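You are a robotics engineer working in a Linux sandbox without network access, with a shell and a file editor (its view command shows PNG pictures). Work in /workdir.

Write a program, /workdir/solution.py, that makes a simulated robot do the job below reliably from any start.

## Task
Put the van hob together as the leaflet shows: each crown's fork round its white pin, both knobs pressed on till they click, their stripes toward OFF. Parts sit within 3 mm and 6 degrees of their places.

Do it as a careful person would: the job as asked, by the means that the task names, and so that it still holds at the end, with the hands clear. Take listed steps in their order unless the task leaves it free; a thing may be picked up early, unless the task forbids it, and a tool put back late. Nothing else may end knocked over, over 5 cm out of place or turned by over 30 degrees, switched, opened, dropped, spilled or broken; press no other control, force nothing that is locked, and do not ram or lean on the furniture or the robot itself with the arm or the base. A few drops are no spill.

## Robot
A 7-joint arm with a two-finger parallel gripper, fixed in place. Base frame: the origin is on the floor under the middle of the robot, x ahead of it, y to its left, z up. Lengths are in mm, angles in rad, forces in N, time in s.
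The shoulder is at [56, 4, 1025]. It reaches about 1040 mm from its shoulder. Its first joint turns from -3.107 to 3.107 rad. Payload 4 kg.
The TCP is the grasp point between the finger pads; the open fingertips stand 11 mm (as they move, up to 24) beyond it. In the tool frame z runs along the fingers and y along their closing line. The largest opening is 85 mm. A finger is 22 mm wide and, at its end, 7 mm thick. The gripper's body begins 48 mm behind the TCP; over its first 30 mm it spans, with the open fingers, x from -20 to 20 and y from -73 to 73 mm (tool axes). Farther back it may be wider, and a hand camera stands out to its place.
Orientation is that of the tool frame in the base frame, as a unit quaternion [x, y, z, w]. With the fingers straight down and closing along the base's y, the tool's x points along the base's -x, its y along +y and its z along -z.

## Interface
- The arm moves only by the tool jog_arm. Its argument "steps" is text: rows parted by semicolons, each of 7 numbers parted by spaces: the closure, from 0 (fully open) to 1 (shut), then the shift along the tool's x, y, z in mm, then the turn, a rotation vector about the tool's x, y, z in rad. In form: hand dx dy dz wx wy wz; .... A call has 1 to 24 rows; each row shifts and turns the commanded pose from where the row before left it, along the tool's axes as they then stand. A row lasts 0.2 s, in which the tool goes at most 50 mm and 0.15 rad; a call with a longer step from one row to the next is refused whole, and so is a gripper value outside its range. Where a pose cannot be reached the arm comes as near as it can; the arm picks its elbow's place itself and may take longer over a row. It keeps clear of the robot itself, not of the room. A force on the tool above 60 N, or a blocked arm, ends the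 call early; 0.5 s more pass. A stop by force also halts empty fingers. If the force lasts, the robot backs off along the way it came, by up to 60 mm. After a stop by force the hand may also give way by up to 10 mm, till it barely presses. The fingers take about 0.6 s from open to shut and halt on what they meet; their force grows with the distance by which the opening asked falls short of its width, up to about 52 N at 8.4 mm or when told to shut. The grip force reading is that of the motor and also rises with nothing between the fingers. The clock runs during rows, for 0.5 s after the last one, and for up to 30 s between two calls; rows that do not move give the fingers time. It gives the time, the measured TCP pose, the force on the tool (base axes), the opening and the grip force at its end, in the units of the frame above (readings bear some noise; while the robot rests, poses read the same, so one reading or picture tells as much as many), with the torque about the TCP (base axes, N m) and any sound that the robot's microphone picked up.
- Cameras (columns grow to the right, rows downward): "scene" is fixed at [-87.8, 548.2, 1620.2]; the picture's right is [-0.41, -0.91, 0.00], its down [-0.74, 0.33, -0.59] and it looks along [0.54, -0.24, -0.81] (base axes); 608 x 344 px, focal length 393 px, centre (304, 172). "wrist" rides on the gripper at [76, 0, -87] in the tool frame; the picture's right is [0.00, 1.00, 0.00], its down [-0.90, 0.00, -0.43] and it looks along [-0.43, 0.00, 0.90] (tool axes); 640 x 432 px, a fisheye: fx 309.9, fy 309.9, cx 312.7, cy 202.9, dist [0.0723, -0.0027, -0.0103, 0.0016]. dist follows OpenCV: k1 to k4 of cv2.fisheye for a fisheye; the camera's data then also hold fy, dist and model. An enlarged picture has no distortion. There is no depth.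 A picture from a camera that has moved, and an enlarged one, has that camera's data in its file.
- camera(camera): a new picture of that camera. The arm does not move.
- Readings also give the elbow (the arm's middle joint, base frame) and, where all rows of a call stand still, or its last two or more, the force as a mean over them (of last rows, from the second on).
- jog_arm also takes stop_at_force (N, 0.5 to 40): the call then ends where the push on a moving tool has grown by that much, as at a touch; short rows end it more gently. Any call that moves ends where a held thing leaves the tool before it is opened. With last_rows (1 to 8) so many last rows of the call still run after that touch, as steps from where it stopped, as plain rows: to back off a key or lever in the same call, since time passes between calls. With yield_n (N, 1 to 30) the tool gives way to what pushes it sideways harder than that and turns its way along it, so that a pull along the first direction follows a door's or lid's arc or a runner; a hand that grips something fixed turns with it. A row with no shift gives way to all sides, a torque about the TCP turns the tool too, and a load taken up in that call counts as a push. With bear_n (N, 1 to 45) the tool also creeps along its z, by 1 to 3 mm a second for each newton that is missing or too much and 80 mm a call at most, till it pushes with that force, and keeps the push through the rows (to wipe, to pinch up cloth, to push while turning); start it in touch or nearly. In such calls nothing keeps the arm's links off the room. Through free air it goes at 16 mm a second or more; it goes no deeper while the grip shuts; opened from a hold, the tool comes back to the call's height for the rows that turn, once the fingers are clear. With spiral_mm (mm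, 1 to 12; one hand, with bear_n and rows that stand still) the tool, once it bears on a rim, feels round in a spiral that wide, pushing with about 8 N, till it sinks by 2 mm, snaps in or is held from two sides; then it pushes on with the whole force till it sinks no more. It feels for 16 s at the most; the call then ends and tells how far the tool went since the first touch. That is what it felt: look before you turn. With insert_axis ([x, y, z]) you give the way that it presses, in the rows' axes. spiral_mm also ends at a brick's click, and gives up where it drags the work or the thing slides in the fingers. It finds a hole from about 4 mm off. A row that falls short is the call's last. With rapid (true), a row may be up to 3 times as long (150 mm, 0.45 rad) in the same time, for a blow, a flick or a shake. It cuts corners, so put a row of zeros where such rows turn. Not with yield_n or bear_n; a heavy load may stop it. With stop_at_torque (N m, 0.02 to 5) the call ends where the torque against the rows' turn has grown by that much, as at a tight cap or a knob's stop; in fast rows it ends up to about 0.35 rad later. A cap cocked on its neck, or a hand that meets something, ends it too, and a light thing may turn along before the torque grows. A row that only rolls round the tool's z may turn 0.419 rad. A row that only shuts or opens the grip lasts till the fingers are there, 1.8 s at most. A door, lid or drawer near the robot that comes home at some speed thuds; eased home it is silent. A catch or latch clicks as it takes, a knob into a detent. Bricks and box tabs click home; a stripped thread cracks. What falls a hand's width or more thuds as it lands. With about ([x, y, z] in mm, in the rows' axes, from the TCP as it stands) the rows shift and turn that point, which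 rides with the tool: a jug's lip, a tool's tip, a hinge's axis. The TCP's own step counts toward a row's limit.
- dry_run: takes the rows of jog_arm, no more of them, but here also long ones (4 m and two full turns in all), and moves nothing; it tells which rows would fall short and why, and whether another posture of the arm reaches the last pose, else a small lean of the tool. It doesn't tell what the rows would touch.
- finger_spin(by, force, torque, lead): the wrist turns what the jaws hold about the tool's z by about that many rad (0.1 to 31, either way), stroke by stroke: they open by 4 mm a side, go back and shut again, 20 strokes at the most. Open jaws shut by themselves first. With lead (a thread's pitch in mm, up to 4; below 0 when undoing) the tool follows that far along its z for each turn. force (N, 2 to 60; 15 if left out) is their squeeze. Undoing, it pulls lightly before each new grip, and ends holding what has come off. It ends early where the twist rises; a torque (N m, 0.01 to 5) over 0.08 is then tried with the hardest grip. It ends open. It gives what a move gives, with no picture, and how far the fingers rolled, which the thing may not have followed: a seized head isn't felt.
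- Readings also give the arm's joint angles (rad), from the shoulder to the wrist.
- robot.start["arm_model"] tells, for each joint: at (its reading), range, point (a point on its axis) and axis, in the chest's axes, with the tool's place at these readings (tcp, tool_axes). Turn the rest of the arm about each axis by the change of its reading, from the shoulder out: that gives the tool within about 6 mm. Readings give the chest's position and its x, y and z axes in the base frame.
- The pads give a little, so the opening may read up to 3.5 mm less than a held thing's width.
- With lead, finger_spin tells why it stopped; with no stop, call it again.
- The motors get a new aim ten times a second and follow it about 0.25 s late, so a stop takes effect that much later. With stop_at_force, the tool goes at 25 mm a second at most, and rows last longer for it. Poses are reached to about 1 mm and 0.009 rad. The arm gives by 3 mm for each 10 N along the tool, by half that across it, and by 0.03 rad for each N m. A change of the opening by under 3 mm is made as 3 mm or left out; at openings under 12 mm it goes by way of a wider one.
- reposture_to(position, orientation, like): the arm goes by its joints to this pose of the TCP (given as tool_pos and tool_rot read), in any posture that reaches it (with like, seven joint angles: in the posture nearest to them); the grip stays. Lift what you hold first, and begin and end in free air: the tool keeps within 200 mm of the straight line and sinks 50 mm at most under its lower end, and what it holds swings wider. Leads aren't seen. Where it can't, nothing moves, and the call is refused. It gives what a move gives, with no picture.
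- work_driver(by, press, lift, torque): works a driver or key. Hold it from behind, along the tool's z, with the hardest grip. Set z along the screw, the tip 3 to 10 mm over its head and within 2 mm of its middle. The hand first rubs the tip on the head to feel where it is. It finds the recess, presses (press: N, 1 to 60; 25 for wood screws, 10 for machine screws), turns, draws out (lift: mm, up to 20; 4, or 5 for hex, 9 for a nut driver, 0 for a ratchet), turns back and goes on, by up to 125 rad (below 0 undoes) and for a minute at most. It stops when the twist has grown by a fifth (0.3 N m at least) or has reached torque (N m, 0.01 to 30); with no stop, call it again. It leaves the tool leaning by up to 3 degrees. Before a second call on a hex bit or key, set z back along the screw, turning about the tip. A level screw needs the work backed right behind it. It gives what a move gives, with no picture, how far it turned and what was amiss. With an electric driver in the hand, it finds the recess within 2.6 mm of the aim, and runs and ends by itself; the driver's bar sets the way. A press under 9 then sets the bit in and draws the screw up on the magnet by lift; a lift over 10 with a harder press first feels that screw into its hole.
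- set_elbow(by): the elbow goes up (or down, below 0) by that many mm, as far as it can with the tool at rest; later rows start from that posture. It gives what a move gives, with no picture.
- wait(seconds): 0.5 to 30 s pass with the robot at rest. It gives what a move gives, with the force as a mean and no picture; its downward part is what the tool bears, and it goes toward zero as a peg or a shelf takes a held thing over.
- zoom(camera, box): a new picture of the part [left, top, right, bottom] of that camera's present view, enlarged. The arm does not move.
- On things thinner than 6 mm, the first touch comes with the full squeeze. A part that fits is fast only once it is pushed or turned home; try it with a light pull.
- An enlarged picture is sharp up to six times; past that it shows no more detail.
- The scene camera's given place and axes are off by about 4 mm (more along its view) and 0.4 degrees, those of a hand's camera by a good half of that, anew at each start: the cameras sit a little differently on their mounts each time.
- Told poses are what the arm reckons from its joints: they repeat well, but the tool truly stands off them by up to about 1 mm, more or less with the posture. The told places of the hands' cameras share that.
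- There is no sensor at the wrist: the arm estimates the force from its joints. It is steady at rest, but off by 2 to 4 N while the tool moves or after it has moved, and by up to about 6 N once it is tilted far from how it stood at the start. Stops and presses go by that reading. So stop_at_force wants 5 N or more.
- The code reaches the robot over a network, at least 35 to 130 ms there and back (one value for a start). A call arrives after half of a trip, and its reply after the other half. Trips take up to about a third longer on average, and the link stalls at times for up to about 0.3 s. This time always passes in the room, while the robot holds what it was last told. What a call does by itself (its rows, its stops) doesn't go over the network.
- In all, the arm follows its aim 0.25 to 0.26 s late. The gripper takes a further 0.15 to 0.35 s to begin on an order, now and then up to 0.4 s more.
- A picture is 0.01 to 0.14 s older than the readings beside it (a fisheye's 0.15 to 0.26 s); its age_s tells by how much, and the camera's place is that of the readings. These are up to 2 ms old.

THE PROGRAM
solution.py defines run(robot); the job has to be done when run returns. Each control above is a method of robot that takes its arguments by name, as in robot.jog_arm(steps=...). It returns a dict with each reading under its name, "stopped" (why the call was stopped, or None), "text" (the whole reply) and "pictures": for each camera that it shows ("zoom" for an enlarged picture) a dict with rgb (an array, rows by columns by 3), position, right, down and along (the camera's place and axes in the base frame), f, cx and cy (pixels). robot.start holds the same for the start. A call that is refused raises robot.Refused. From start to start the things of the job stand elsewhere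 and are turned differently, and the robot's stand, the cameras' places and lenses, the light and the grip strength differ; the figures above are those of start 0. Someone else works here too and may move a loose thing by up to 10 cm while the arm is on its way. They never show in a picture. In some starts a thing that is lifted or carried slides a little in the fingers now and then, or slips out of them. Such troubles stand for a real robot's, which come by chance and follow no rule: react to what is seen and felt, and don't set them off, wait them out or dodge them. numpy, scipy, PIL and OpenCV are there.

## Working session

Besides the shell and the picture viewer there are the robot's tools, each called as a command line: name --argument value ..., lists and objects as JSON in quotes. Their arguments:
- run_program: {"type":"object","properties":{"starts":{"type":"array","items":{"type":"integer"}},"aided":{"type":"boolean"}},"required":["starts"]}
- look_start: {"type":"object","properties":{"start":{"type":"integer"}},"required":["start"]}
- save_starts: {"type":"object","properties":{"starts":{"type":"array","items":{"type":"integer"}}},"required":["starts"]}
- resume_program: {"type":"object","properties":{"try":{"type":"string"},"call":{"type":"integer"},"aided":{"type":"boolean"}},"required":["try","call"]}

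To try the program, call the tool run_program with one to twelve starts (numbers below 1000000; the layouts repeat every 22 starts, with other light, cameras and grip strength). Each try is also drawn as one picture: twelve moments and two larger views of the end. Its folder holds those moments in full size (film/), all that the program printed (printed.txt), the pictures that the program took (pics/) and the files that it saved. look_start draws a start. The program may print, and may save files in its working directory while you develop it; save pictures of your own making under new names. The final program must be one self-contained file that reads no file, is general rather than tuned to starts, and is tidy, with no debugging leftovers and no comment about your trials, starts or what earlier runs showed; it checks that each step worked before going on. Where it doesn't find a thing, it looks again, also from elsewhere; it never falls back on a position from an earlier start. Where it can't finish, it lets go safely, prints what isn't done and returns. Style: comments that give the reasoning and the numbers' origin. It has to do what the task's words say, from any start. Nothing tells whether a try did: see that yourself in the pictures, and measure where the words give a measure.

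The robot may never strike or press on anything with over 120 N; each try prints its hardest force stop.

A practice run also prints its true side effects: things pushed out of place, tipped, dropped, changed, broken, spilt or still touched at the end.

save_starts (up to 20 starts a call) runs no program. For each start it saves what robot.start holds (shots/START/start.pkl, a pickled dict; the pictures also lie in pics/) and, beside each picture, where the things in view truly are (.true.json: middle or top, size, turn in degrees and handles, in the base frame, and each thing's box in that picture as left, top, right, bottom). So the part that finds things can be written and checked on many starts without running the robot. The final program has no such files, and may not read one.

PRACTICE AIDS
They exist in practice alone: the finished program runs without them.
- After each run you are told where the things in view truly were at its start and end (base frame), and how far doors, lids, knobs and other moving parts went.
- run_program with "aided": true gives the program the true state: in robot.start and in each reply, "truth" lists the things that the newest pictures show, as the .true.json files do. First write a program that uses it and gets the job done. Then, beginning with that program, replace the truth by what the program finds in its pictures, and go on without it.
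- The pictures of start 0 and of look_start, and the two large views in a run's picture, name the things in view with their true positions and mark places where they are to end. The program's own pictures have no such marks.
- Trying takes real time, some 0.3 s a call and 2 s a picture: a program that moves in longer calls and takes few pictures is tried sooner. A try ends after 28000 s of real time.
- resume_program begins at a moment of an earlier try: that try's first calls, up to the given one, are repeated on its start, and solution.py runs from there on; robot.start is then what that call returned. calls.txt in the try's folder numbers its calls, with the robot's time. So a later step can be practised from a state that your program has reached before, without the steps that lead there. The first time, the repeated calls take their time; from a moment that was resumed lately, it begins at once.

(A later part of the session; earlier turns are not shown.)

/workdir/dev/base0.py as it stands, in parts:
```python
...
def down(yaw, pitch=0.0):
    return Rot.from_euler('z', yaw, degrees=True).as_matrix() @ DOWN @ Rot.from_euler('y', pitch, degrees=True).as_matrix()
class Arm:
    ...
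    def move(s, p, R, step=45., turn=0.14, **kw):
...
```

```bash
cd /workdir; cut -c1-700 runs/003_start0/printed.txt | head -60; ls runs/003_start0/pics | grep png | tr '\n' ' '
cat > dev/mont.py <<'EOF'
import sys
from PIL import Image, ImageDraw
out=sys.argv[1]; cols=int(sys.argv[2]); fs=sys.argv[3:]
ims=[Image.open(f).convert('RGB') for f in fs]
w=max(i.size[0] for i in ims); h=max(i.size[1] for i in ims)
W=Image.new('RGB',(w*cols,h*((len(ims)+cols-1)//cols)))
for k,i in enumerate(ims):
    ImageDraw.Draw(i).text((4,4),fs[k].split('/')[-1],fill=(0,255,0))
    W.paste(i,((k%cols)*w,(k//cols)*h))
W.save(out)
EOF
P=runs/003_start0/pics; python dev/mont.py pics/a.png 3 $(ls $P/*.png | sed -n 3,11p);  python dev/mont.py pics/b.png 3 $(ls $P/*zoom.png | sed -n 5,12p)
```

```text
/workdir/runs/003_start0 ['.link', 'solution.py', 'printed.txt', 'pics'] True
move [ 500.  230. 1080.] -> [ 0.6 -0.8  0.2] rot err [-0.02 -0.26 -0.03] None t 2.7 [-2.077, -0.785, -1.642, 1.148, -0.819, 1.813, -2.203] []
time_s: 2.7
tool_pos: [500.6, 229.2, 1080.2]
tool_rot: [-0.383, 0.924, 0.001, 0.002]
force: [0.0, 0.1, 0.8]
moment: [-0.08, -0.09, -0.01]
finger_gap: 85.1
finger_force: 0.1
joint angles: [-2.077, -0.785, -1.642, 1.148, -0.819, 1.813, -2.203]
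elbow: [195.8, 270.0, 1318.1]
joints allow a turn about the tool's z of: [0.873, -5.76]
chest position: [0.0, -0.2, 1024.8]
chest axes: [[1.0, 0.0, 0.0], [0.0, 1.0, 0.0], [0.0, 0.0, 1.0]]
[{'name': 'large burner crown', 'centre': [602.0, 24.0, 750.0], 'size': [54.0, 65.0, 20.0], 'yaw': 28.0, 'tilt': 0, 'foot_top_z': [740.0, 760.0]}, {'name': 'large burner lid', 'centre': [188.0, 468.0, 747.0], 'size': [56.0, 56.0, 14.0], 'yaw': -75.0, 'tilt': 0, 'foot_top_z': [740.0, 754.0]}, {'name': 'small burner crown', 'centre': [283.0, 399.0, 750.0], 'size': [42.0, 53.0, 20.0], 'yaw': -70.0, 'tilt': 0, 'foot_top_z': [740.0, 760.0]}, {'name': 'small burner lid', 'centre': [672.0, -47.0, 747.0], 'size': [44.0, 44.0, 14.0], 'yaw': -128.0, 'tilt': 0, 'foot_top_z': [740.0, 754.0]}, {'name': 'pan support', 'centre': [346.0, 580.0, 764.0], 'size': [136.0, 136.0, 49.0], 'yaw': -128.0, 'tilt': 0,
taken
[{'name': 'large burner crown', 'centre': [602.0, 24.0, 750.0], 'size': [54.0, 65.0, 20.0], 'yaw': 28.0, 'tilt': 0, 'foot_top_z': [740.0, 760.0]}, {'name': 'large burner lid', 'centre': [188.0, 468.0, 747.0], 'size': [56.0, 56.0, 14.0], 'yaw': -75.0, 'tilt': 0, 'foot_top_z': [740.0, 754.0]}, {'name': 'small burner crown', 'centre': [283.0, 399.0, 750.0], 'size': [42.0, 53.0, 20.0], 'yaw': -70.0, 'tilt': 0, 'foot_top_z': [740.0, 760.0]}, {'name': 'small burner lid', 'centre': [672.0, -47.0, 747.0], 'size': [44.0, 44.0, 14.0], 'yaw': -128.0, 'tilt': 0, 'foot_top_z': [740.0, 754.0]}, {'name': 'pan support', 'centre': [346.0, 580.0, 764.0], 'size': [136.0, 136.0, 49.0], 'yaw': -128.0, 'tilt': 0,
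move [570. 300. 980.] -> [-1.2  0.  -0.3] rot err [ 0.17  0.19 -0.03] None t 4.9 [-2.192, -1.004, -1.785, 0.97, -0.984, 1.728, -2.347] []
1.79 times; it has an f, cx and cy of its own
{'position': array([ 516. ,  246.2, 1067.7]), 'right': array([-0.71,  0.71, -0.  ]), 'down': array([0.64, 0.64, 0.43]), 'along': array([ 0.3,  0.3, -0.9]), 'f': 553.3, 'cx': 302.9, 'cy': 308.8, 'age_s': 0.219, 'rgb': (640, 640, 3)}
move [510. 360. 900.] -> [-0.4  0.4  0.3] rot err [-0.04  0.11 -0.03] None t 6.2 [-1.976, -1.086, -1.782, 1.194, -1.044, 1.571, -2.381] []
move [630. 240. 900.] -> [ 0.2 -0.6 -0.3] rot err [-0.19  0.17 -0.03] None t 8.0 [-2.351, -1.131, -1.822, 0.979, -1.07, 1.627, -2.211] []
move [520. 250. 880.] -> [ 0.6  0.2 -1. ] rot err [ 0.19 -0.17 -0.03] None t 10.1 [-2.049, -1.051, -1.768, 1.456, -1.03, 1.454, -2.075] []
move [520.6 250.2 930. ] -> [0.6 0.1 1.2] rot err [-0.23 -0.34 -0.03] None t 11.2 [-2.058, -0.988, -1.724, 1.375, -0.976, 1.553, -2.117] []
move [602.  24. 930.] -> [-1.7  0.6  0.3] rot err [0.02 0.26 0.23] None t 13.7 [-2.552, -0.977, -1.799, 1.299, -0.935, 1.541, -1.731] []
move [612.  34. 840.] -> [ 0.3 -1.2  0. ] rot err [ 0.04 -0.11  0.08] None t 15.7 [-2.552, -1.108, -1.862, 1.375, -1.056, 1.403, -1.686] []
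move [612.3  32.8 930. ] -> [-0.4  0.5 -0.3] rot err [ 0.04 -0.11  0.08] None t 16.9 [-2.557, -0.99, -1.808, 1.26, -0.949, 1.548, -1.759] []
move [188. 468. 930.] -> [-0.9 -2.3 -0.5] rot err [ 0.06  0.15 -0.18] None t 21.6 [-1.276, -0.731, -2.07, 1.534, -0.66, 1.278, -3.058] []
move [198. 478. 840.] -> [-1.5  0.2  0.9] rot err [ 0.06  0.15 -0.18] None t 23.6 [-1.344, -0.866, -2.166, 1.595, -0.777, 1.115, -2.976] []
move [196.5 478.2 930. ] -> [-0.6  0.9 -0.8] rot err [-0.17 -0.19 -0.03] None t 25.4 [-1.297, -0.768, -2.051, 1.485, -0.695, 1.307, -3.042] []
move [283. 399. 930.] -> [ 0.3 -1.8 -0.6] rot err [0.21 0.09 0.33] None t 26.8 [-1.415, -0.763, -1.894, 1.628, -0.742, 1.307, -2.716] []
move [293. 409. 840.] -> [-0.5  0.5 -0.2] rot err [-0.11 -0.04 -0.18] None t 28.1 [-1.492, -0.901, -2.011, 1.695, -0.89, 1.152, -2.615] []
move [292.5 409.5 930. ] -> [0.  0.1 1.3] rot err [-0.21 -0.09 -0.18] None t 29.6 [-1.454, -0.775, -1.92, 1.578, -0.747, 1.325, -2.721] []
move [672. -47. 930.] -> [-0.6  0.8  2. ] rot err [ 0.26 -0.02  0.23] None t 33.8 [-2.882, -0.97, -2.129, 0.965, -0.775, 1.529, -1.848] []
move [682. -37. 840.] -> [-0.6 -0.4 -0.6] rot err [-0.15  0.06 -0.18] None t 35.7 [-2.868, -1.087, -2.173, 1.042, -0.838, 1.375, -1.813] []
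move [681.4 -37.4 930. ] -> [ 0.2 -0.1  0.1] rot err [-0.15  0.06 -0.18] None t 37.0 [-2.894, -0.995, -2.142, 0.904, -0.782, 1.555, -1.876] []
move [346. 580. 930.] -> [ 1.7  0.9 -2.7] rot err [0.49 0.33 0.44] None t 41.1 [-1.745, -1.119, -1.911, 0.731, -1.016, 1.7, -3.072] []
move [356. 590. 860.] -> [0.3 0.2 0.4] rot err [-0.3   0.12 -0.13] None t 42.1 [-1.742, -1.204, -1.93, 0.794, -1.068, 1.59, -3.025] []
move [356.3 590.2 930. ] -> [ 0.1 -0.5 -0.4] rot err [-0.06 -0.15 -0.18] None t 43.4 [-1.763, -1.18, -1.726, 0.667, -1.21, 1.778, -3.058] []
move [812. 105. 930.] -> [-69.4  71.6  -0.1] rot err [ 0.24 -0.27 -0.18] None t 47.5 [-2.894, -1.253, -1.838, 0.038, -1.292, 1.871, -2.564] []
move [822. 115. 860.] -> [-74.5  56.5  64.1] rot err [ 0.43 -0.44 -0.13] None t 49.2 [-2.909, -1.264, -1.84, 0.019, -1.293, 1.861, -2.566] []
move [747.5 171.5 930. ] -> [-2.5 -1.  -0.7] rot err [ 0.28 -0.38 -0.03] None t 50.5 [-2.904, -1.255, -1.838, 0.035, -1.292, 1.869, -2.557] []
move [435. 168. 930.] -> [2.7 0.9 2.5] rot err [-0.36 -0.03  0.33] None t 53.8 [-1.927, -0.927, -1.527, 1.763, -0.932, 1.497, -1.826] []
move [445. 178. 840.] -> [-0.5  0.6  0.1] rot err [-0.03  0.36 -0.28] None t 55.0 [-1.962, -1.073, -1.662, 1.848, -1.101, 1.363, -1.756] []
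move [444.5 178.6 930. ] -> [-0.4 -0.1 -0.3] rot err [ 0.04 -0.11  0.33] None t 56.9 [-1.923, -0.946, -1.532, 1.74, -0.951, 1.503, -1.85] []
move [742.   6. 930.] -> [ 0.5  2.  -1.4] rot err [-0.51  0.04 -0.28] None t 59.2 [-2.971, -1.196, -1.848, 0.433, -1.169, 1.806, -2.098] []
move [752.  16. 840.] -> [ 0.1 -1.7  1.1] rot err [ 0.19 -0.17  0.23] None t 60.2 [-2.899, -1.3, -1.845, 0.588, -1.197, 1.644, -2.039] []
000_scene.png 000_wrist.png 002_wrist.png 004_wrist.png 005_zoom.png 008_wrist.png 009_zoom.png 011_wrist.png 012_zoom.png 015_wrist.png 016_zoom.png 021_wrist.png 022_zoom.png 027_wrist.png 028_zoom.png 033_wrist.png 034_zoom.png 039_wrist.png 040_zoom.png 045_wrist.png 046_zoom.png 051_wrist.png 052_zoom.png 057_wrist.png 058_zoom.png 063_wrist.png 064_zoom.png 
```

View /workdir/pics/a.png

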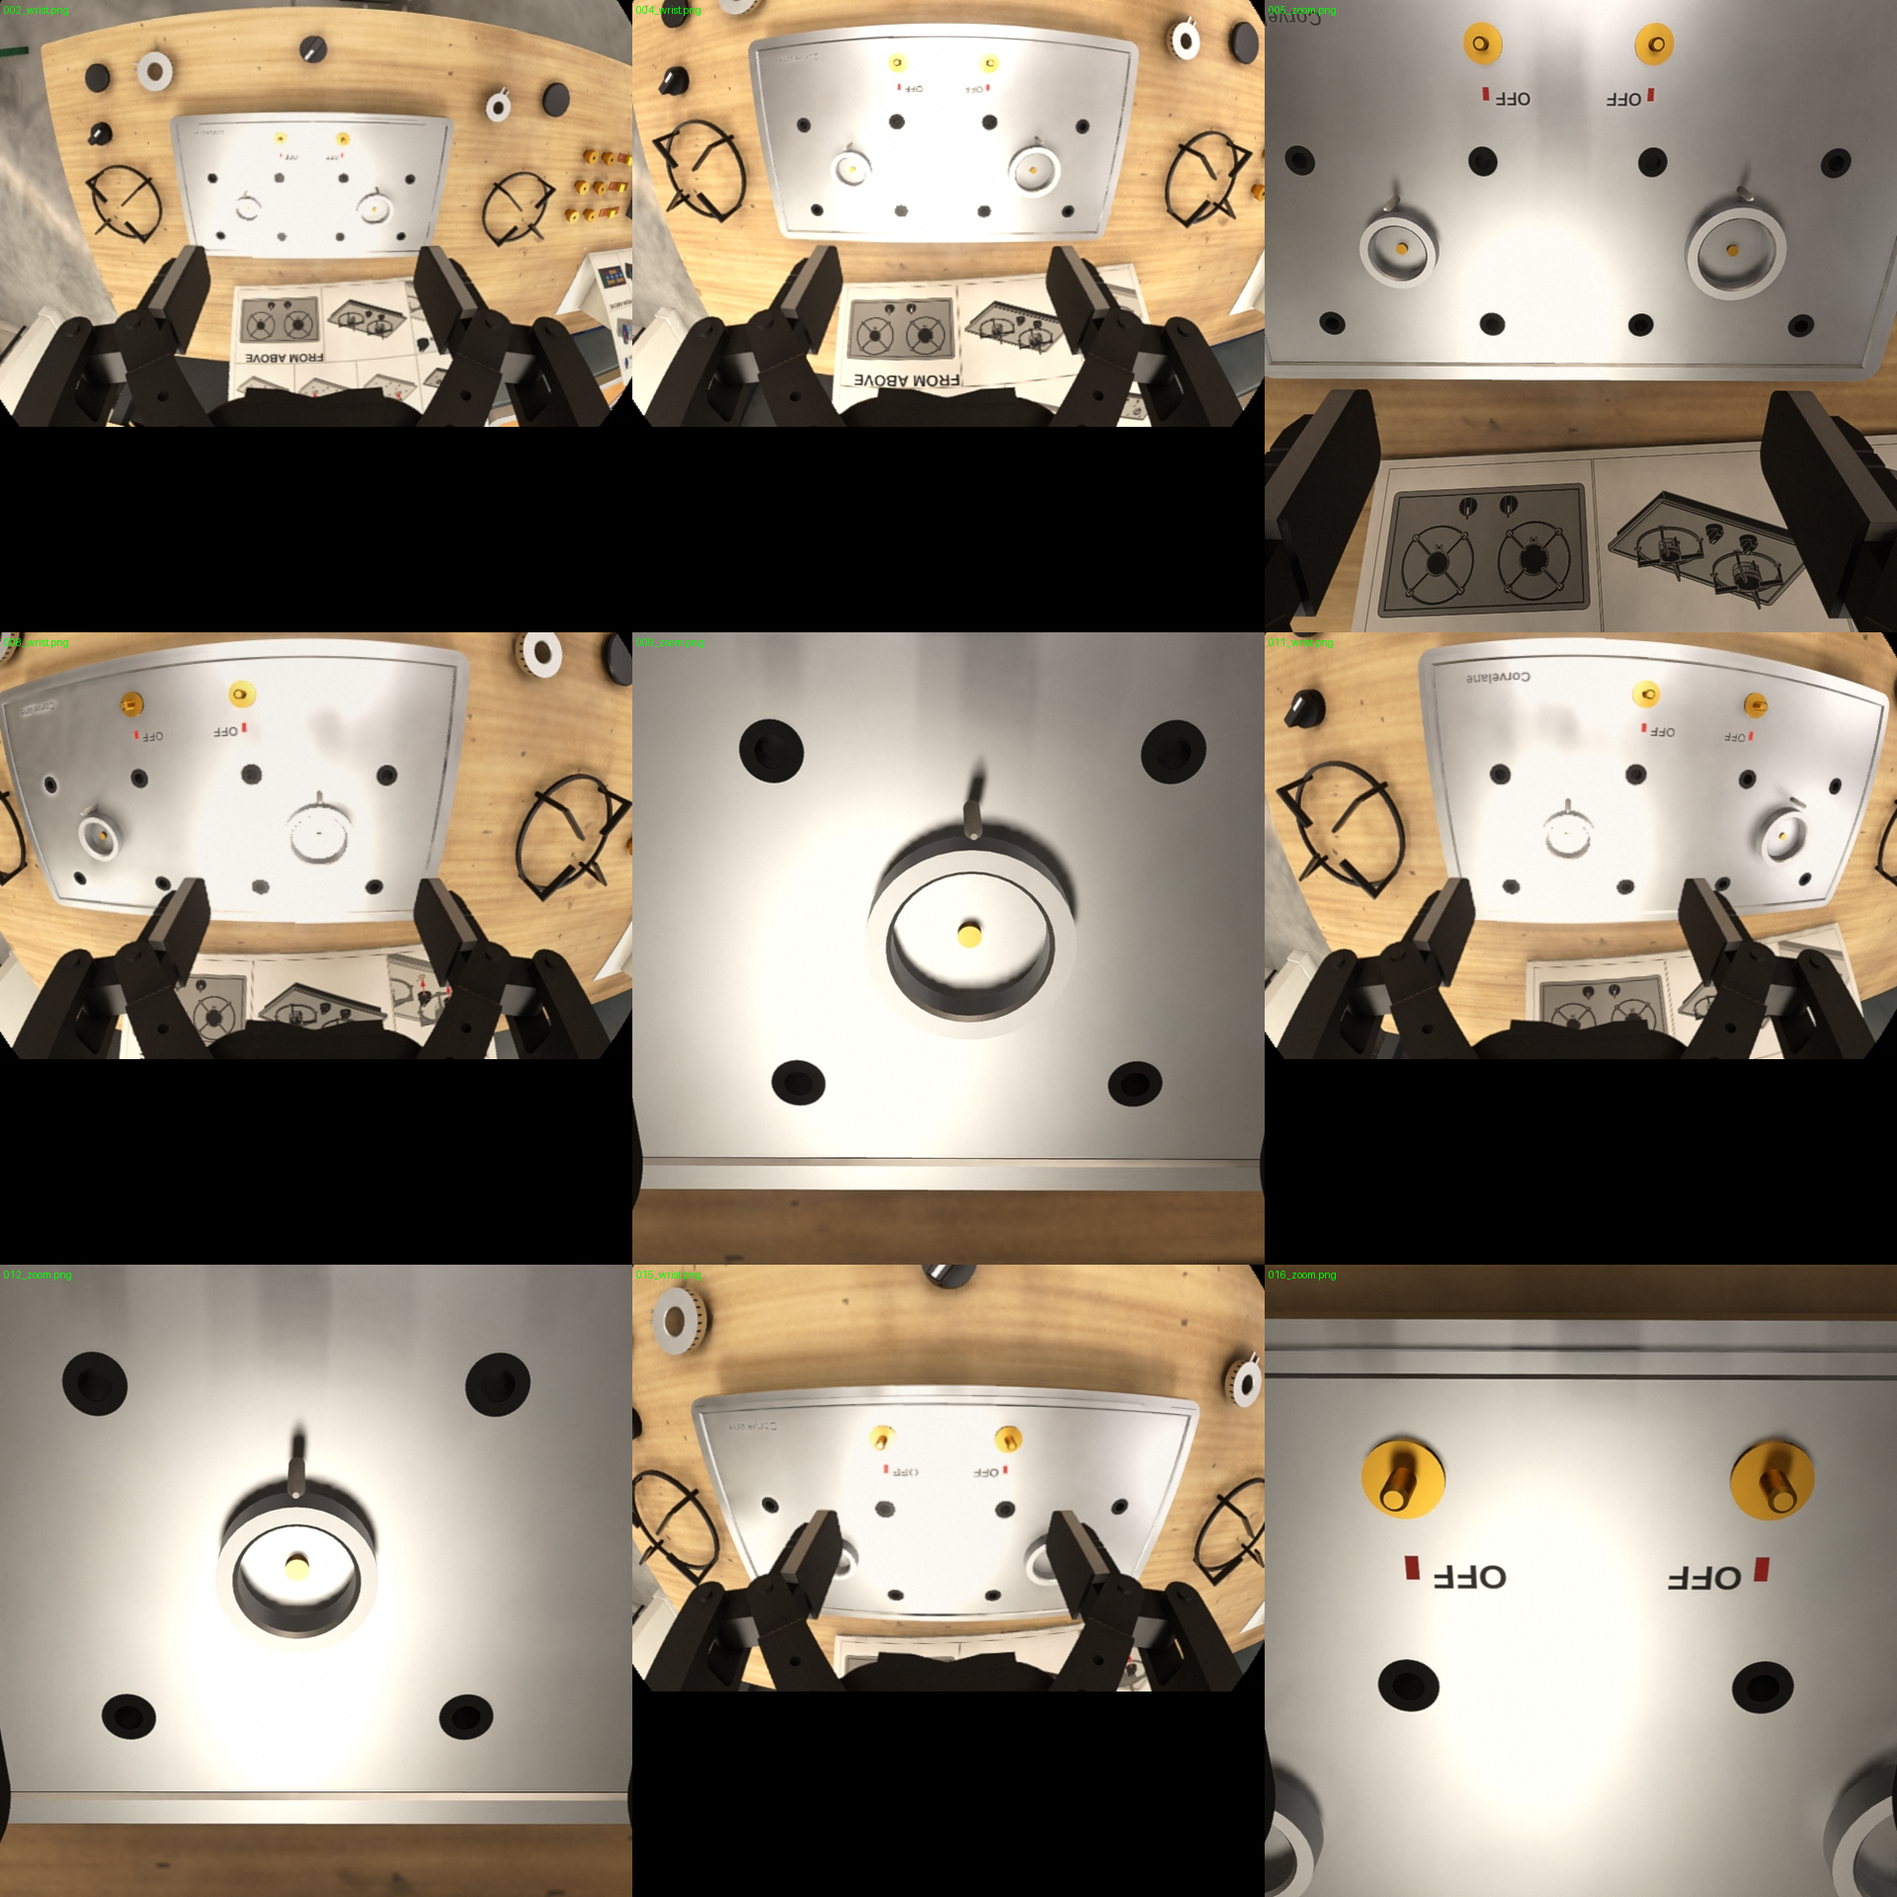

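View /workdir/pics/b.png

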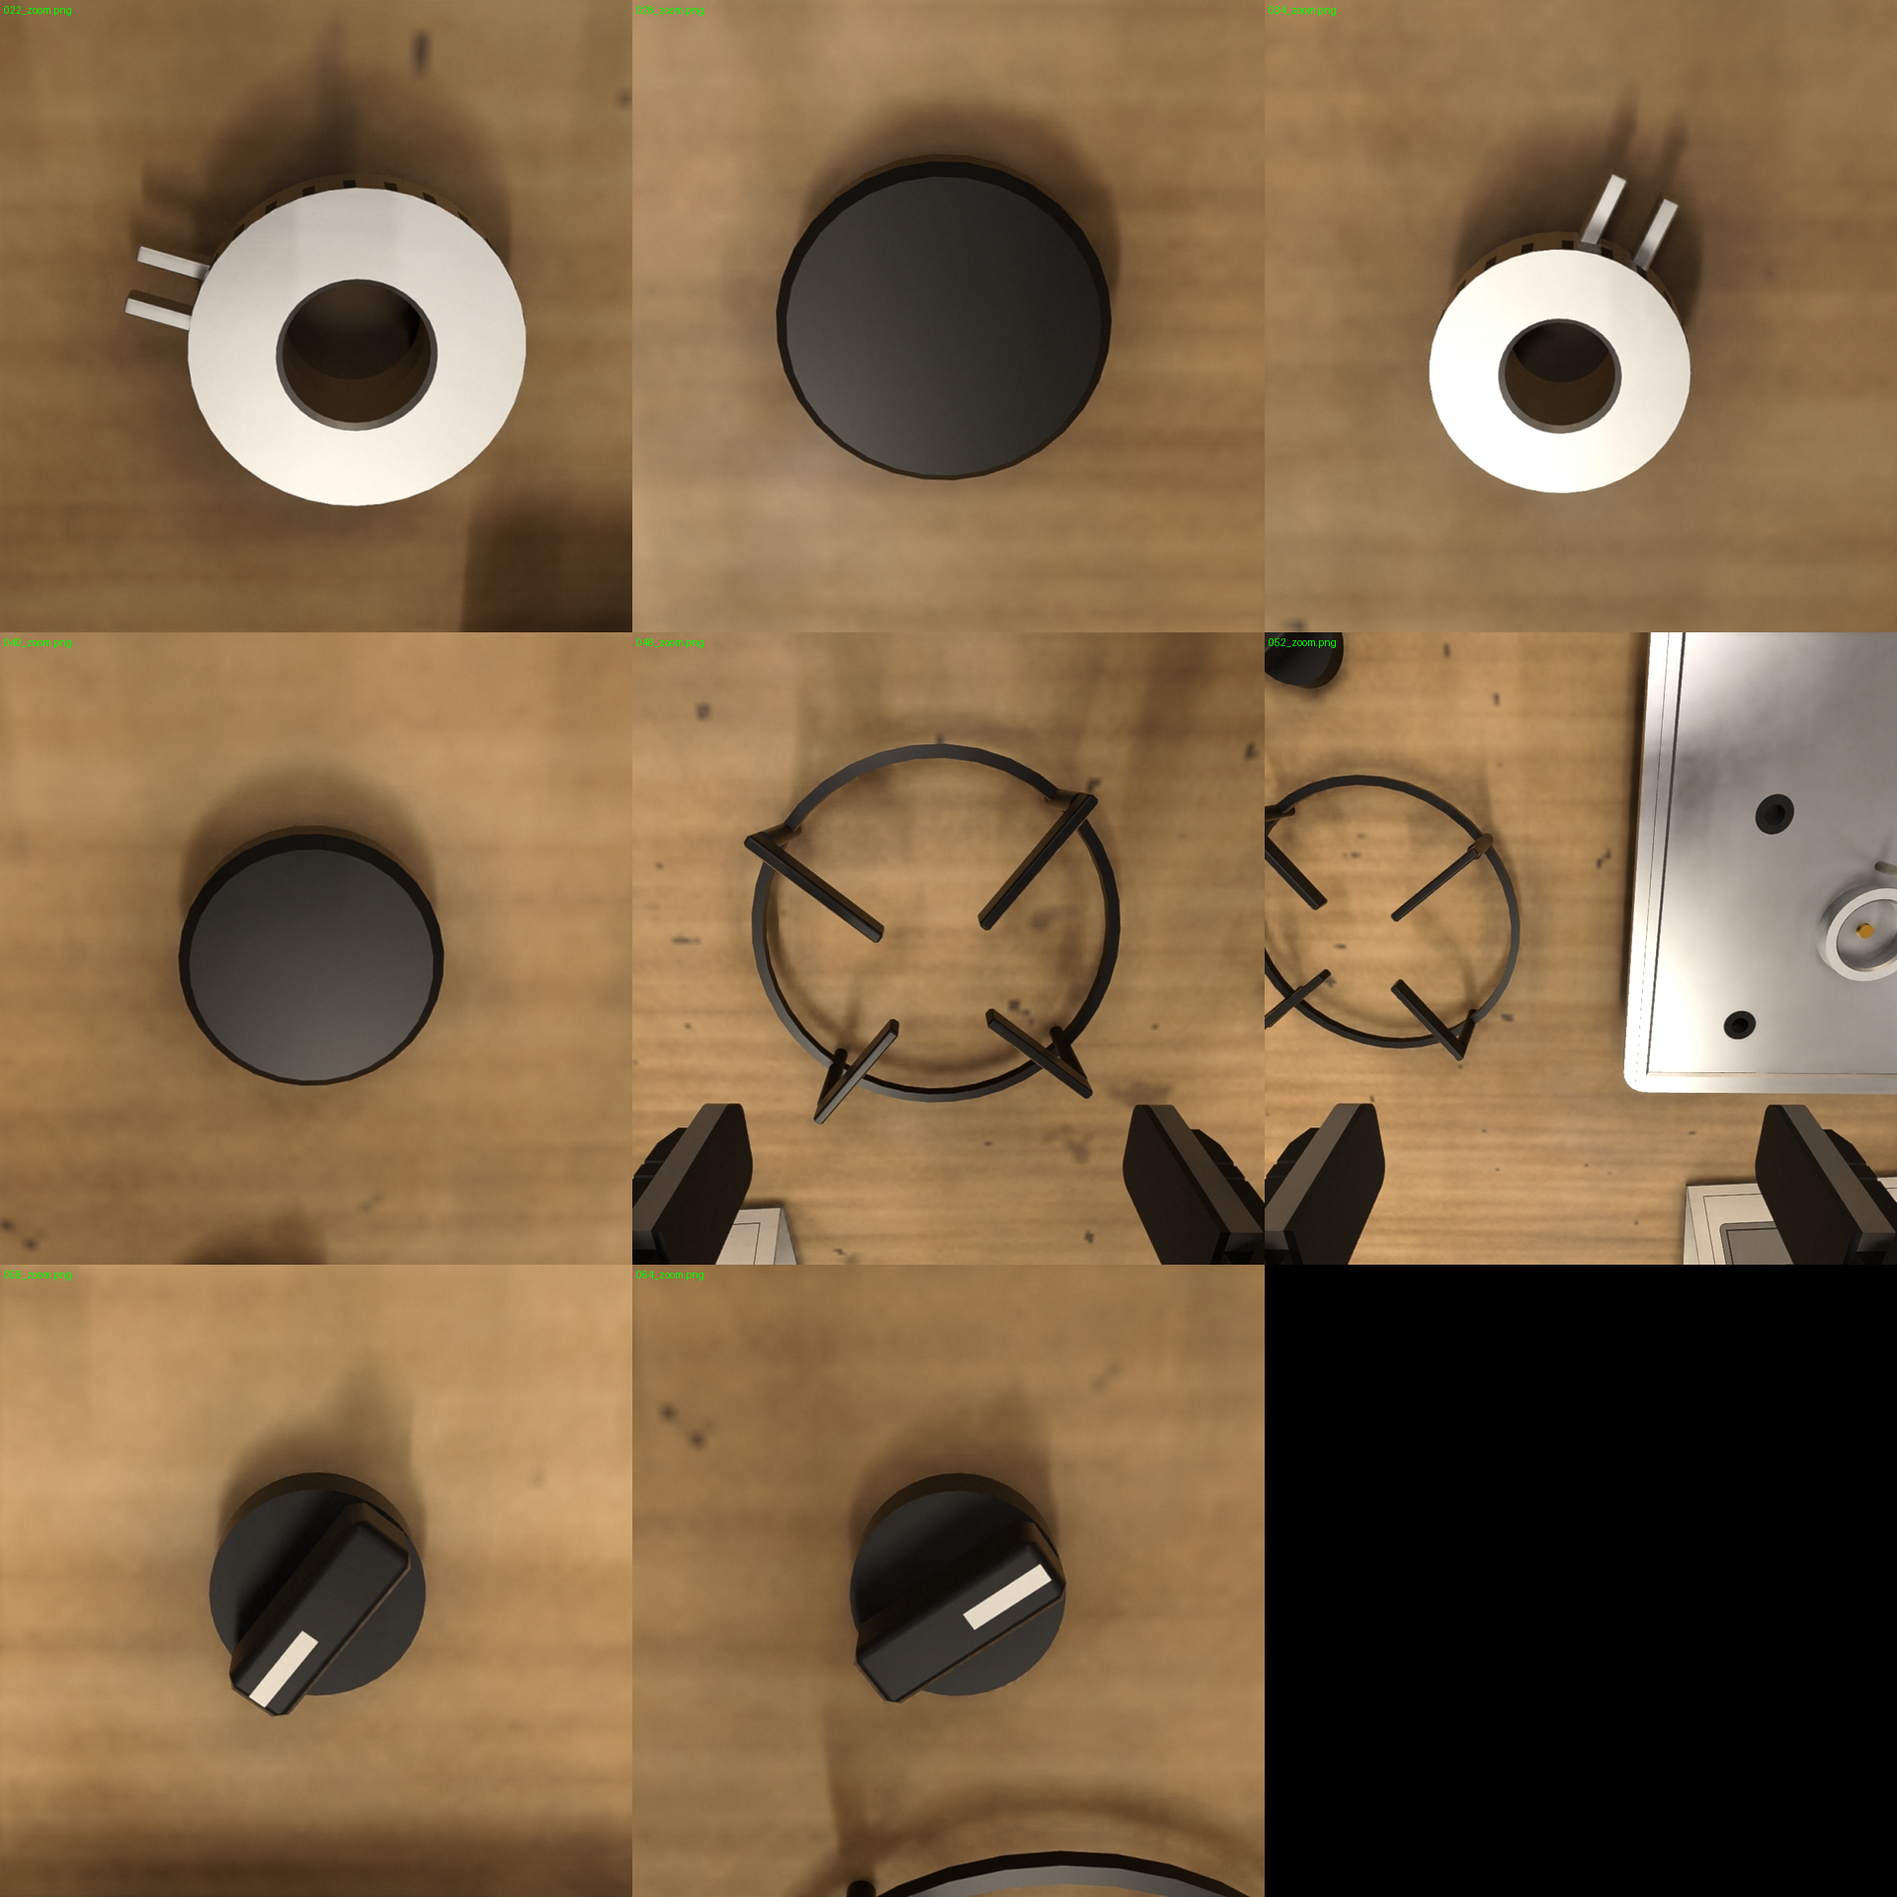

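```bash
cd /workdir; cat > dev/kin.py <<'EOF'
class Kin:
    def __init__(s, start):
        m = start['arm_model']
        C = np.array(start['chest axes'], float).T; c = np.array(start['chest position'], float)
        s.q0 = np.array(m['at']); s.lim = np.array(m['range'])
        s.pt = np.array(m['point']) @ C.T + c; s.ax = np.array(m['axis']) @ C.T
        s.ax /= np.linalg.norm(s.ax, axis=1)[:, None]
        s.tcp = C @ np.array(m['tcp']) + c; s.R0 = C @ np.array(m['tool_axes']).T
    def fk(s, q):
        R = np.eye(3); t = np.zeros(3); P = []; A = []
        for i in range(7):
            P.append(R @ s.pt[i] + t); A.append(R @ s.ax[i])
            Ri = Rot.from_rotvec(s.ax[i] * (q[i] - s.q0[i])).as_matrix()
            t = t + R @ (s.pt[i] - Ri @ s.pt[i]); R = R @ Ri
        return R @ s.tcp + t, R @ s.R0, np.array(P), np.array(A)
    def ik(s, p, R, q):
        q = np.array(q, float)
        for it in range(60):
            p1, R1, P, A = s.fk(q)
            e = np.r_[p - p1, 300 * Rot.from_matrix(R @ R1.T).as_rotvec()]
            if np.linalg.norm(e) < 0.1: break
            J = np.vstack([np.cross(A, p1 - P).T, 300 * A.T]); J[:, 2] = 0
            dq = np.linalg.solve(J.T @ J + 100 * np.eye(7), J.T @ e)
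            q += dq * min(1, 0.4 / np.abs(dq).max())
        q = (q + np.pi) % (2 * np.pi) - np.pi
        return q, np.linalg.norm(e)
EOF
cat dev/base0.py dev/kin.py > /tmp/k.py; cat >> /tmp/k.py <<'EOF'
for k in (0,1,8):
    s=pickle.load(open(f'/workdir/shots/{k}/start.pkl','rb'))
    K=Kin(s)
    p,R,P,A=K.fk(np.zeros(7)); print(p,R,P,A,sep='\n')
    print(K.ik(np.array([500,230,1050.]),down(225,0),[0.5,0.3,0,1.5,0,1.3,0]))
    print(K.ik(np.array([500,230,1050.]),down(225,20),[0.5,0.3,0,1.5,0,1.3,0]), down(225,20))
EOF
python /tmp/k.py
```

```text
[  60.05    1.19 2069.45]
[[-1.  0. -0.]
 [-0. -1. -0.]
 [-0. -0.  1.]]
[[  60.     -0.19  896.4 ]
 [  60.06   -5.56 1024.8 ]
 [  60.04  -11.93 1235.17]
 [  60.03   -5.49 1445.59]
 [  59.97    0.81 1654.02]
 [  60.01    0.99 1759.95]
 [  60.07    1.13 1927.35]]
[[ 0.  0.  1.]
 [-0.  1.  0.]
 [ 0. -0. -1.]
 [-0.  1.  0.]
 [ 0.  0. -1.]
 [-0.  1.  0.]
 [ 0.  0. -1.]]
(array([0.48, 0.46, 0.  , 1.25, 0.  , 1.43, 0.31]), np.float64(0.07232313674885743))
(array([ 0.4 ,  0.23,  0.  ,  1.64, -0.16,  0.95,  0.46]), np.float64(0.004403883802274407)) [[ 0.66  0.71  0.24]
 [ 0.66 -0.71  0.24]
 [ 0.34  0.   -0.94]]
[  59.81    1.55 2069.34]
[[-1.  0. -0.]
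 [-0. -1.  0.]
 [-0.  0.  1.]]
[[  59.9     0.2   896.4 ]
 [  59.9    -5.21 1024.8 ]
 [  59.86  -11.57 1235.19]
 [  59.89   -5.18 1445.55]
 [  59.88    1.18 1653.93]
 [  59.89    1.41 1759.84]
 [  59.83    1.57 1927.34]]
[[ 0.  0.  1.]
 [-0.  1.  0.]
 [ 0. -0. -1.]
 [-0.  1. -0.]
 [-0. -0. -1.]
 [-0.  1. -0.]
 [ 0. -0. -1.]]
(array([0.48, 0.46, 0.  , 1.25, 0.  , 1.43, 0.31]), np.float64(0.07221903580313403))
(array([ 0.4 ,  0.23,  0.  ,  1.64, -0.16,  0.95,  0.46]), np.float64(0.004436227977092828)) [[ 0.66  0.71  0.24]
 [ 0.66 -0.71  0.24]
 [ 0.34  0.   -0.94]]
[  60.19    1.45 2069.46]
[[-1.  0.  0.]
 [-0. -1.  0.]
 [ 0.  0.  1.]]
[[  60.      0.    896.4 ]
 [  60.01   -5.36 1024.8 ]
 [  60.02  -11.75 1235.19]
 [  60.06   -5.36 1445.6 ]
 [  60.13    1.08 1654.  ]
 [  60.16    1.24 1759.96]
 [  60.19    1.42 1927.46]]
[[ 0.  0.  1.]
 [ 0.  1.  0.]
 [-0. -0. -1.]
 [ 0.  1. -0.]
 [-0. -0. -1.]
 [ 0.  1. -0.]
 [-0. -0. -1.]]
(array([0.48, 0.46, 0.  , 1.25, 0.  , 1.43, 0.31]), np.float64(0.07178464729515643))
(array([ 0.4 ,  0.23,  0.  ,  1.64, -0.16,  0.95,  0.46]), np.float64(0.004428589759921929)) [[ 0.66  0.71  0.24]
 [ 0.66 -0.71  0.24]
 [ 0.34  0.   -0.94]]
```

```bash
cd /workdir; cat >> dev/base0.py <<'EOF'
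def hand(h, t=0.): return down(h + 180, t)
CAM = np.array([76., 0, -87]); 
def fish(pic, P):
    P = np.atleast_2d(P) - pic['position']
    x, y, z = P @ pic['right'], P @ pic['down'], P @ pic['along']
    r = np.hypot(x, y) + 1e-9; th = np.arctan2(r, z); k = pic['dist']
    td = th * (1 + k[0] * th**2 + k[1] * th**4 + k[2] * th**6 + k[3] * th**8)
    return np.c_[pic['cx'] + pic['f'] * td * x / r, pic['cy'] + pic['f'] * td * y / r]
class Eye:
    def __init__(s, robot, arm):
        s.r, s.a = robot, arm
        w = robot.start['pictures']['wrist']; s.w = w
        s.Rc = arm.R.T @ np.c_[w['right'], w['down'], w['along']]; s.pc = arm.R.T @ (w['position'] - arm.p)
        s.log = []
    def now(s):
        R = s.a.R @ s.Rc
        return dict(s.w, position=s.a.p + s.a.R @ s.pc, right=R[:, 0], down=R[:, 1], along=R[:, 2])
    def zoom(s, P, rad, tag=''):
        c = s.now(); P = np.array(P, float)
        u = fish(c, P)[0]; h = 310 * rad / np.linalg.norm(P - c['position'])
        box = [int(max(0, u[0] - h)), int(max(0, u[1] - h)), int(min(640, u[0] + h)), int(min(432, u[1] + h))]
        r = s.r.zoom(camera='wrist', box=box)
        z = r['pictures']['zoom']
        print(tag, box, r['text'][:60], z['f'], z['cx'], z['cy'], z['along'], c['along'], z['position'] - c['position'])
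        s.log.append(dict(z, tag=tag, p=s.a.p, R=s.a.R, q=s.a.last['joint angles'], box=box))
        return z
    def save(s): pickle.dump(s.log, open('log.pkl', 'wb'))
EOF
cat dev/base0.py dev/kin.py > solution.py; cat >> solution.py <<'EOF'
def run(robot):
    a = Arm(robot); K = Kin(robot.start); e = Eye(robot, a)
    T = {t['name']: t for t in robot.start['truth'][::-1]}
    p, R = np.array([450, 200, 1080.]), hand(30, 0)
    q, _ = K.ik(p, R, [0.5, 0.3, 0, 1.5, 0, 1.3, 0])
    a.last = robot.reposture_to(position=list(p), orientation=list(Rot.from_matrix(R).as_quat()), like=list(q))
    print(q, a.last['text'])
    H = np.array([569, 301, 778.]); ux = np.array([.7071, -.7071, 0]); uy = np.array([.7071, .7071, 0]); uz = np.array([0, 0, 1.])
    def view(P, h, t, d, rad, tag):
        R = hand(h, t); ax = R @ e.Rc[:, 2]
        p = np.array(P) - ax * d - R @ e.pc
        a.move(p, R); a.last = robot.wait(seconds=0.5); print('  after wait', a.p - p)
        e.zoom(P, rad, tag)
    for h, t, d in ((45, 25, 300), (135, 10, 260), (-45, 10, 260), (45, 0, 260), (90, 25, 260), (0, 25, 260)):
        view(H, h, t, d, 170, 'hob')
    for x in (-90, 90):
        B = H + x * ux + 20 * uy
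        for h, t, d in ((45, 25, 190), (135, -15, 220), (-45, -15, 220)):
            view(B, h, t, d, 42, 'cup%d' % x)
    for h, t, d in ((45, 25, 180), (135, -15, 220), (-45, -15, 220), (45, -20, 220)):
        view(H - 70 * uy - 40 * ux, h, t, d, 20, 'spindle')
    # fine motion
    a.move([520, 250, 900], hand(45, 20))
    for d in [(0,0,0), (0.3, 0, 0)] + [(0.3, 0, 0)] * 5 + [(0, 0.5, 0)] * 4 + [(0, -0.5, 0)] * 4 + [(0, 0, 1)] * 3 + [(0, 0, -1)] * 3 + [(0,0,0)]*2:
        p0, R0 = a.p, a.R
        a.last = robot.jog_arm(steps='0 %f %f %f 0 0 0' % d)
        print(d, R0.T @ (a.p - p0), a.last['force'], a.last['time_s'], a.last['tool_rot'])
    for name, hh in (('small burner crown', 120), ('small burner crown', 200), ('large burner lid', 200), ('hob knob', 120), ('hob knob', 200), ('large burner crown', 200)):
        P = np.array(T[name]['centre'])
        a.move([a.p[0], a.p[1], 950], a.R)
        a.move([P[0], P[1], 950], hand(45, 0))
        a.move([P[0], P[1], 950], hand(hh, 0))
        view(P, hh, -45, 220, 40, name)
        a.move([a.p[0], a.p[1], 950], a.R)
        a.move([P[0], P[1], 950], hand(hh, 0))
    P = np.array([346, 580, 764.])
    a.move([P[0]-100, P[1]-100, 950], hand(120, 0))
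    a.move([P[0]-100, P[1]-100, 950], hand(200, 0))
    view(P, 200, -35, 260, 85, 'support')
    a.move([P[0]-100, P[1]-100, 950], hand(120, 0))
    view(P, 60, 25, 230, 85, 'support')
    e.save()
EOF
```

```text
(no output)
```

run_program --starts '[0]' --aided true

```text
start 0: the program ran to its end; ended at 199 s after 130 calls; force stops 0; side effects: none; picture: runs/004_start0/film.png
truly, at the start (base frame, mm): large burner crown middle [602.0, 24.0, 750.0], turned 28.0 degrees; large burner lid middle [188.0, 468.0, 747.0], turned -75.0 degrees; small burner crown middle [283.0, 399.0, 750.0], turned -70.0 degrees; small burner lid middle [672.0, -47.0, 747.0], turned -128.0 degrees; pan support middle [346.0, 580.0, 764.0], turned -128.0 degrees; pan support middle [812.0, 105.0, 764.0], turned 37.0 degrees; hob knob middle [435.0, 168.0, 753.0], turned -82.0 degrees; hob knob middle [742.0, 6.0, 753.0], turned 80.0 degrees
truly, at the end (base frame, mm): large burner crown middle [602.0, 24.0, 750.0], turned 28.0 degrees; large burner lid middle [188.0, 468.0, 747.0], turned -75.0 degrees; small burner crown middle [283.0, 399.0, 750.0], turned -70.0 degrees; pan support middle [346.0, 580.0, 764.0], turned -128.0 degrees; pan support middle [812.0, 105.0, 764.0], turned 37.0 degrees; hob knob middle [435.0, 168.0, 753.0], turned -82.0 degrees; terminal thumb nut middle [211.0, 652.0, 751.0], turned -45.0 degrees; terminal thumb nut middle [253.0, 694.0, 751.0], turned -45.0 degrees; terminal thumb nut middle [168.0, 610.0, 751.0], turned -45.0 degrees; terminal thumb nut middle [171.0, 692.0, 751.0], turned -45.0 degrees; terminal thumb nut middle [213.0, 734.0, 751.0], turned -45.0 degrees; terminal thumb nut middle [129.0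, 649.0, 751.0], turned -45.0 degrees; copper cell link middle [113.0, 750.0, 746.0], turned -44.0 degrees; copper cell link middle [155.0, 792.0, 746.0], turned -39.0 degrees; copper cell link middle [71.0, 707.0, 746.0], turned -49.0 degrees; van hob middle [569.0, 301.0, 771.0], turned -45.0 degrees
108, 366, 215] 5.74 times; it has an f, cx and cy of its own 1777.3 323.8 566.4 [ 0.73  0.27 -0.62] [ 0.74  0.27 -0.62] [0.43 0.08 0.12]
move [384.  150.1 950. ] -> [ 0.1 -0.2  0. ] rot err [ 0.05 -0.11  0.11] None t 165.0 [0.019, 0.0, -0.454, 2.335, 0.159, 0.356, 2.882] []
move [435. 168. 950.] -> [ 0.  -0.1 -0.5] rot err [-0.25  0.07  0.19] None t 166.4 [0.093, 0.382, -0.438, 1.756, 0.178, 1.044, 2.894] []
move [435.  167.9 950. ] -> [ 0.  -0.3 -0.6] rot err [ 0.02 -0.11  0.11] None t 167.1 [0.093, 0.38, -0.438, 1.759, 0.178, 1.04, 2.892] []
move [602.  24. 950.] -> [0.3 1.  1.3] rot err [ 0.04 -0.11 -0.18] None t 171.7 [0.178, 0.63, 0.243, 1.288, -0.152, 1.243, 0.859] []
move [602.  24. 950.] -> [ 0.3  0.6 -0.7] rot err [ 0.    0.   -0.28] None t 176.3 [-0.361, 0.764, -0.812, 1.271, 0.545, 1.326, 3.063] []
move [515.46  -6.83 815.06] -> [ 0.14 -0.37  0.34] rot err [ 0.18 -0.13 -0.04] None t 179.8 [-1.098, 1.258, -1.267, 2.443, 2.482, 0.841, 1.672] []
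  after wait [ 0.34 -0.37 -0.66]
large burner crown [257, 147, 370, 260] 5.56 times; it has an f, cx and cy of its own 1723.8 315.2 316.4 [ 0.89  0.32 -0.34] [ 0.89  0.32 -0.34] [0.35 0.24 0.07]
move [515.8  -7.2 950. ] -> [-0.4  0.2  0.9] rot err [0. 0. 0.] None t 182.3 [-1.288, 0.703, -1.436, 2.325, 1.876, 0.353, 1.911] []
move [602.  24. 950.] -> [-0.4 -0.2  0. ] rot err [-0.43 -0.19 -0.15] None t 184.7 [-0.487, 0.922, -1.203, 1.265, 0.838, 1.475, 2.875] []
move [246. 480. 950.] -> [ 1.1  0.8 -2.8] rot err [ 0.11 -0.73  0.16] None t 187.9 [0.782, 0.702, -0.77, 1.374, 0.494, 1.274, 0.508] []
move [246. 480. 950.] -> [ 0.3  0.4 -0.1] rot err [-0.38  0.17 -0.15] None t 190.4 [0.642, 0.824, -1.112, 1.379, 0.73, 1.374, 1.74] []
move [238.68 541.64 863.75] -> [ 0.32 -0.54  0.25] rot err [-0.06 -0.22 -0.03] None t 192.0 [1.105, 0.831, -0.728, 1.691, 1.358, 1.131, 1.002] []
  after wait [ 0.22 -0.44  0.65]
support [211, 100, 414, 302] 2.97 times; it has an f, cx and cy of its own 921.2 320.4 326.0 [ 0.82  0.3  -0.49] [ 0.82  0.3  -0.49] [ 0.55 -0.18  0.36]
move [246. 480. 950.] -> [ 0.4  0.1 -0.1] rot err [0.11 0.2  0.26] None t 195.9 [0.745, 0.71, -0.833, 1.381, 0.524, 1.278, 0.485] []
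move [331.74 554.02 882.58] -> [-0.84  0.08  0.12] rot err [ 0.14 -0.16 -0.35] None t 198.3 [0.885, 0.667, -0.389, 1.634, 0.59, 0.506, -0.557] []
  after wait [-0.64  0.28  0.42]
support [199, 88, 427, 316] 2.60 times; it has an f, cx and cy of its own 807.1 318.9 322.7 [-0.   -0.01 -1.  ] [-0.01 -0.01 -1.  ] [ 1.1  -0.07 -0.1 ]
```

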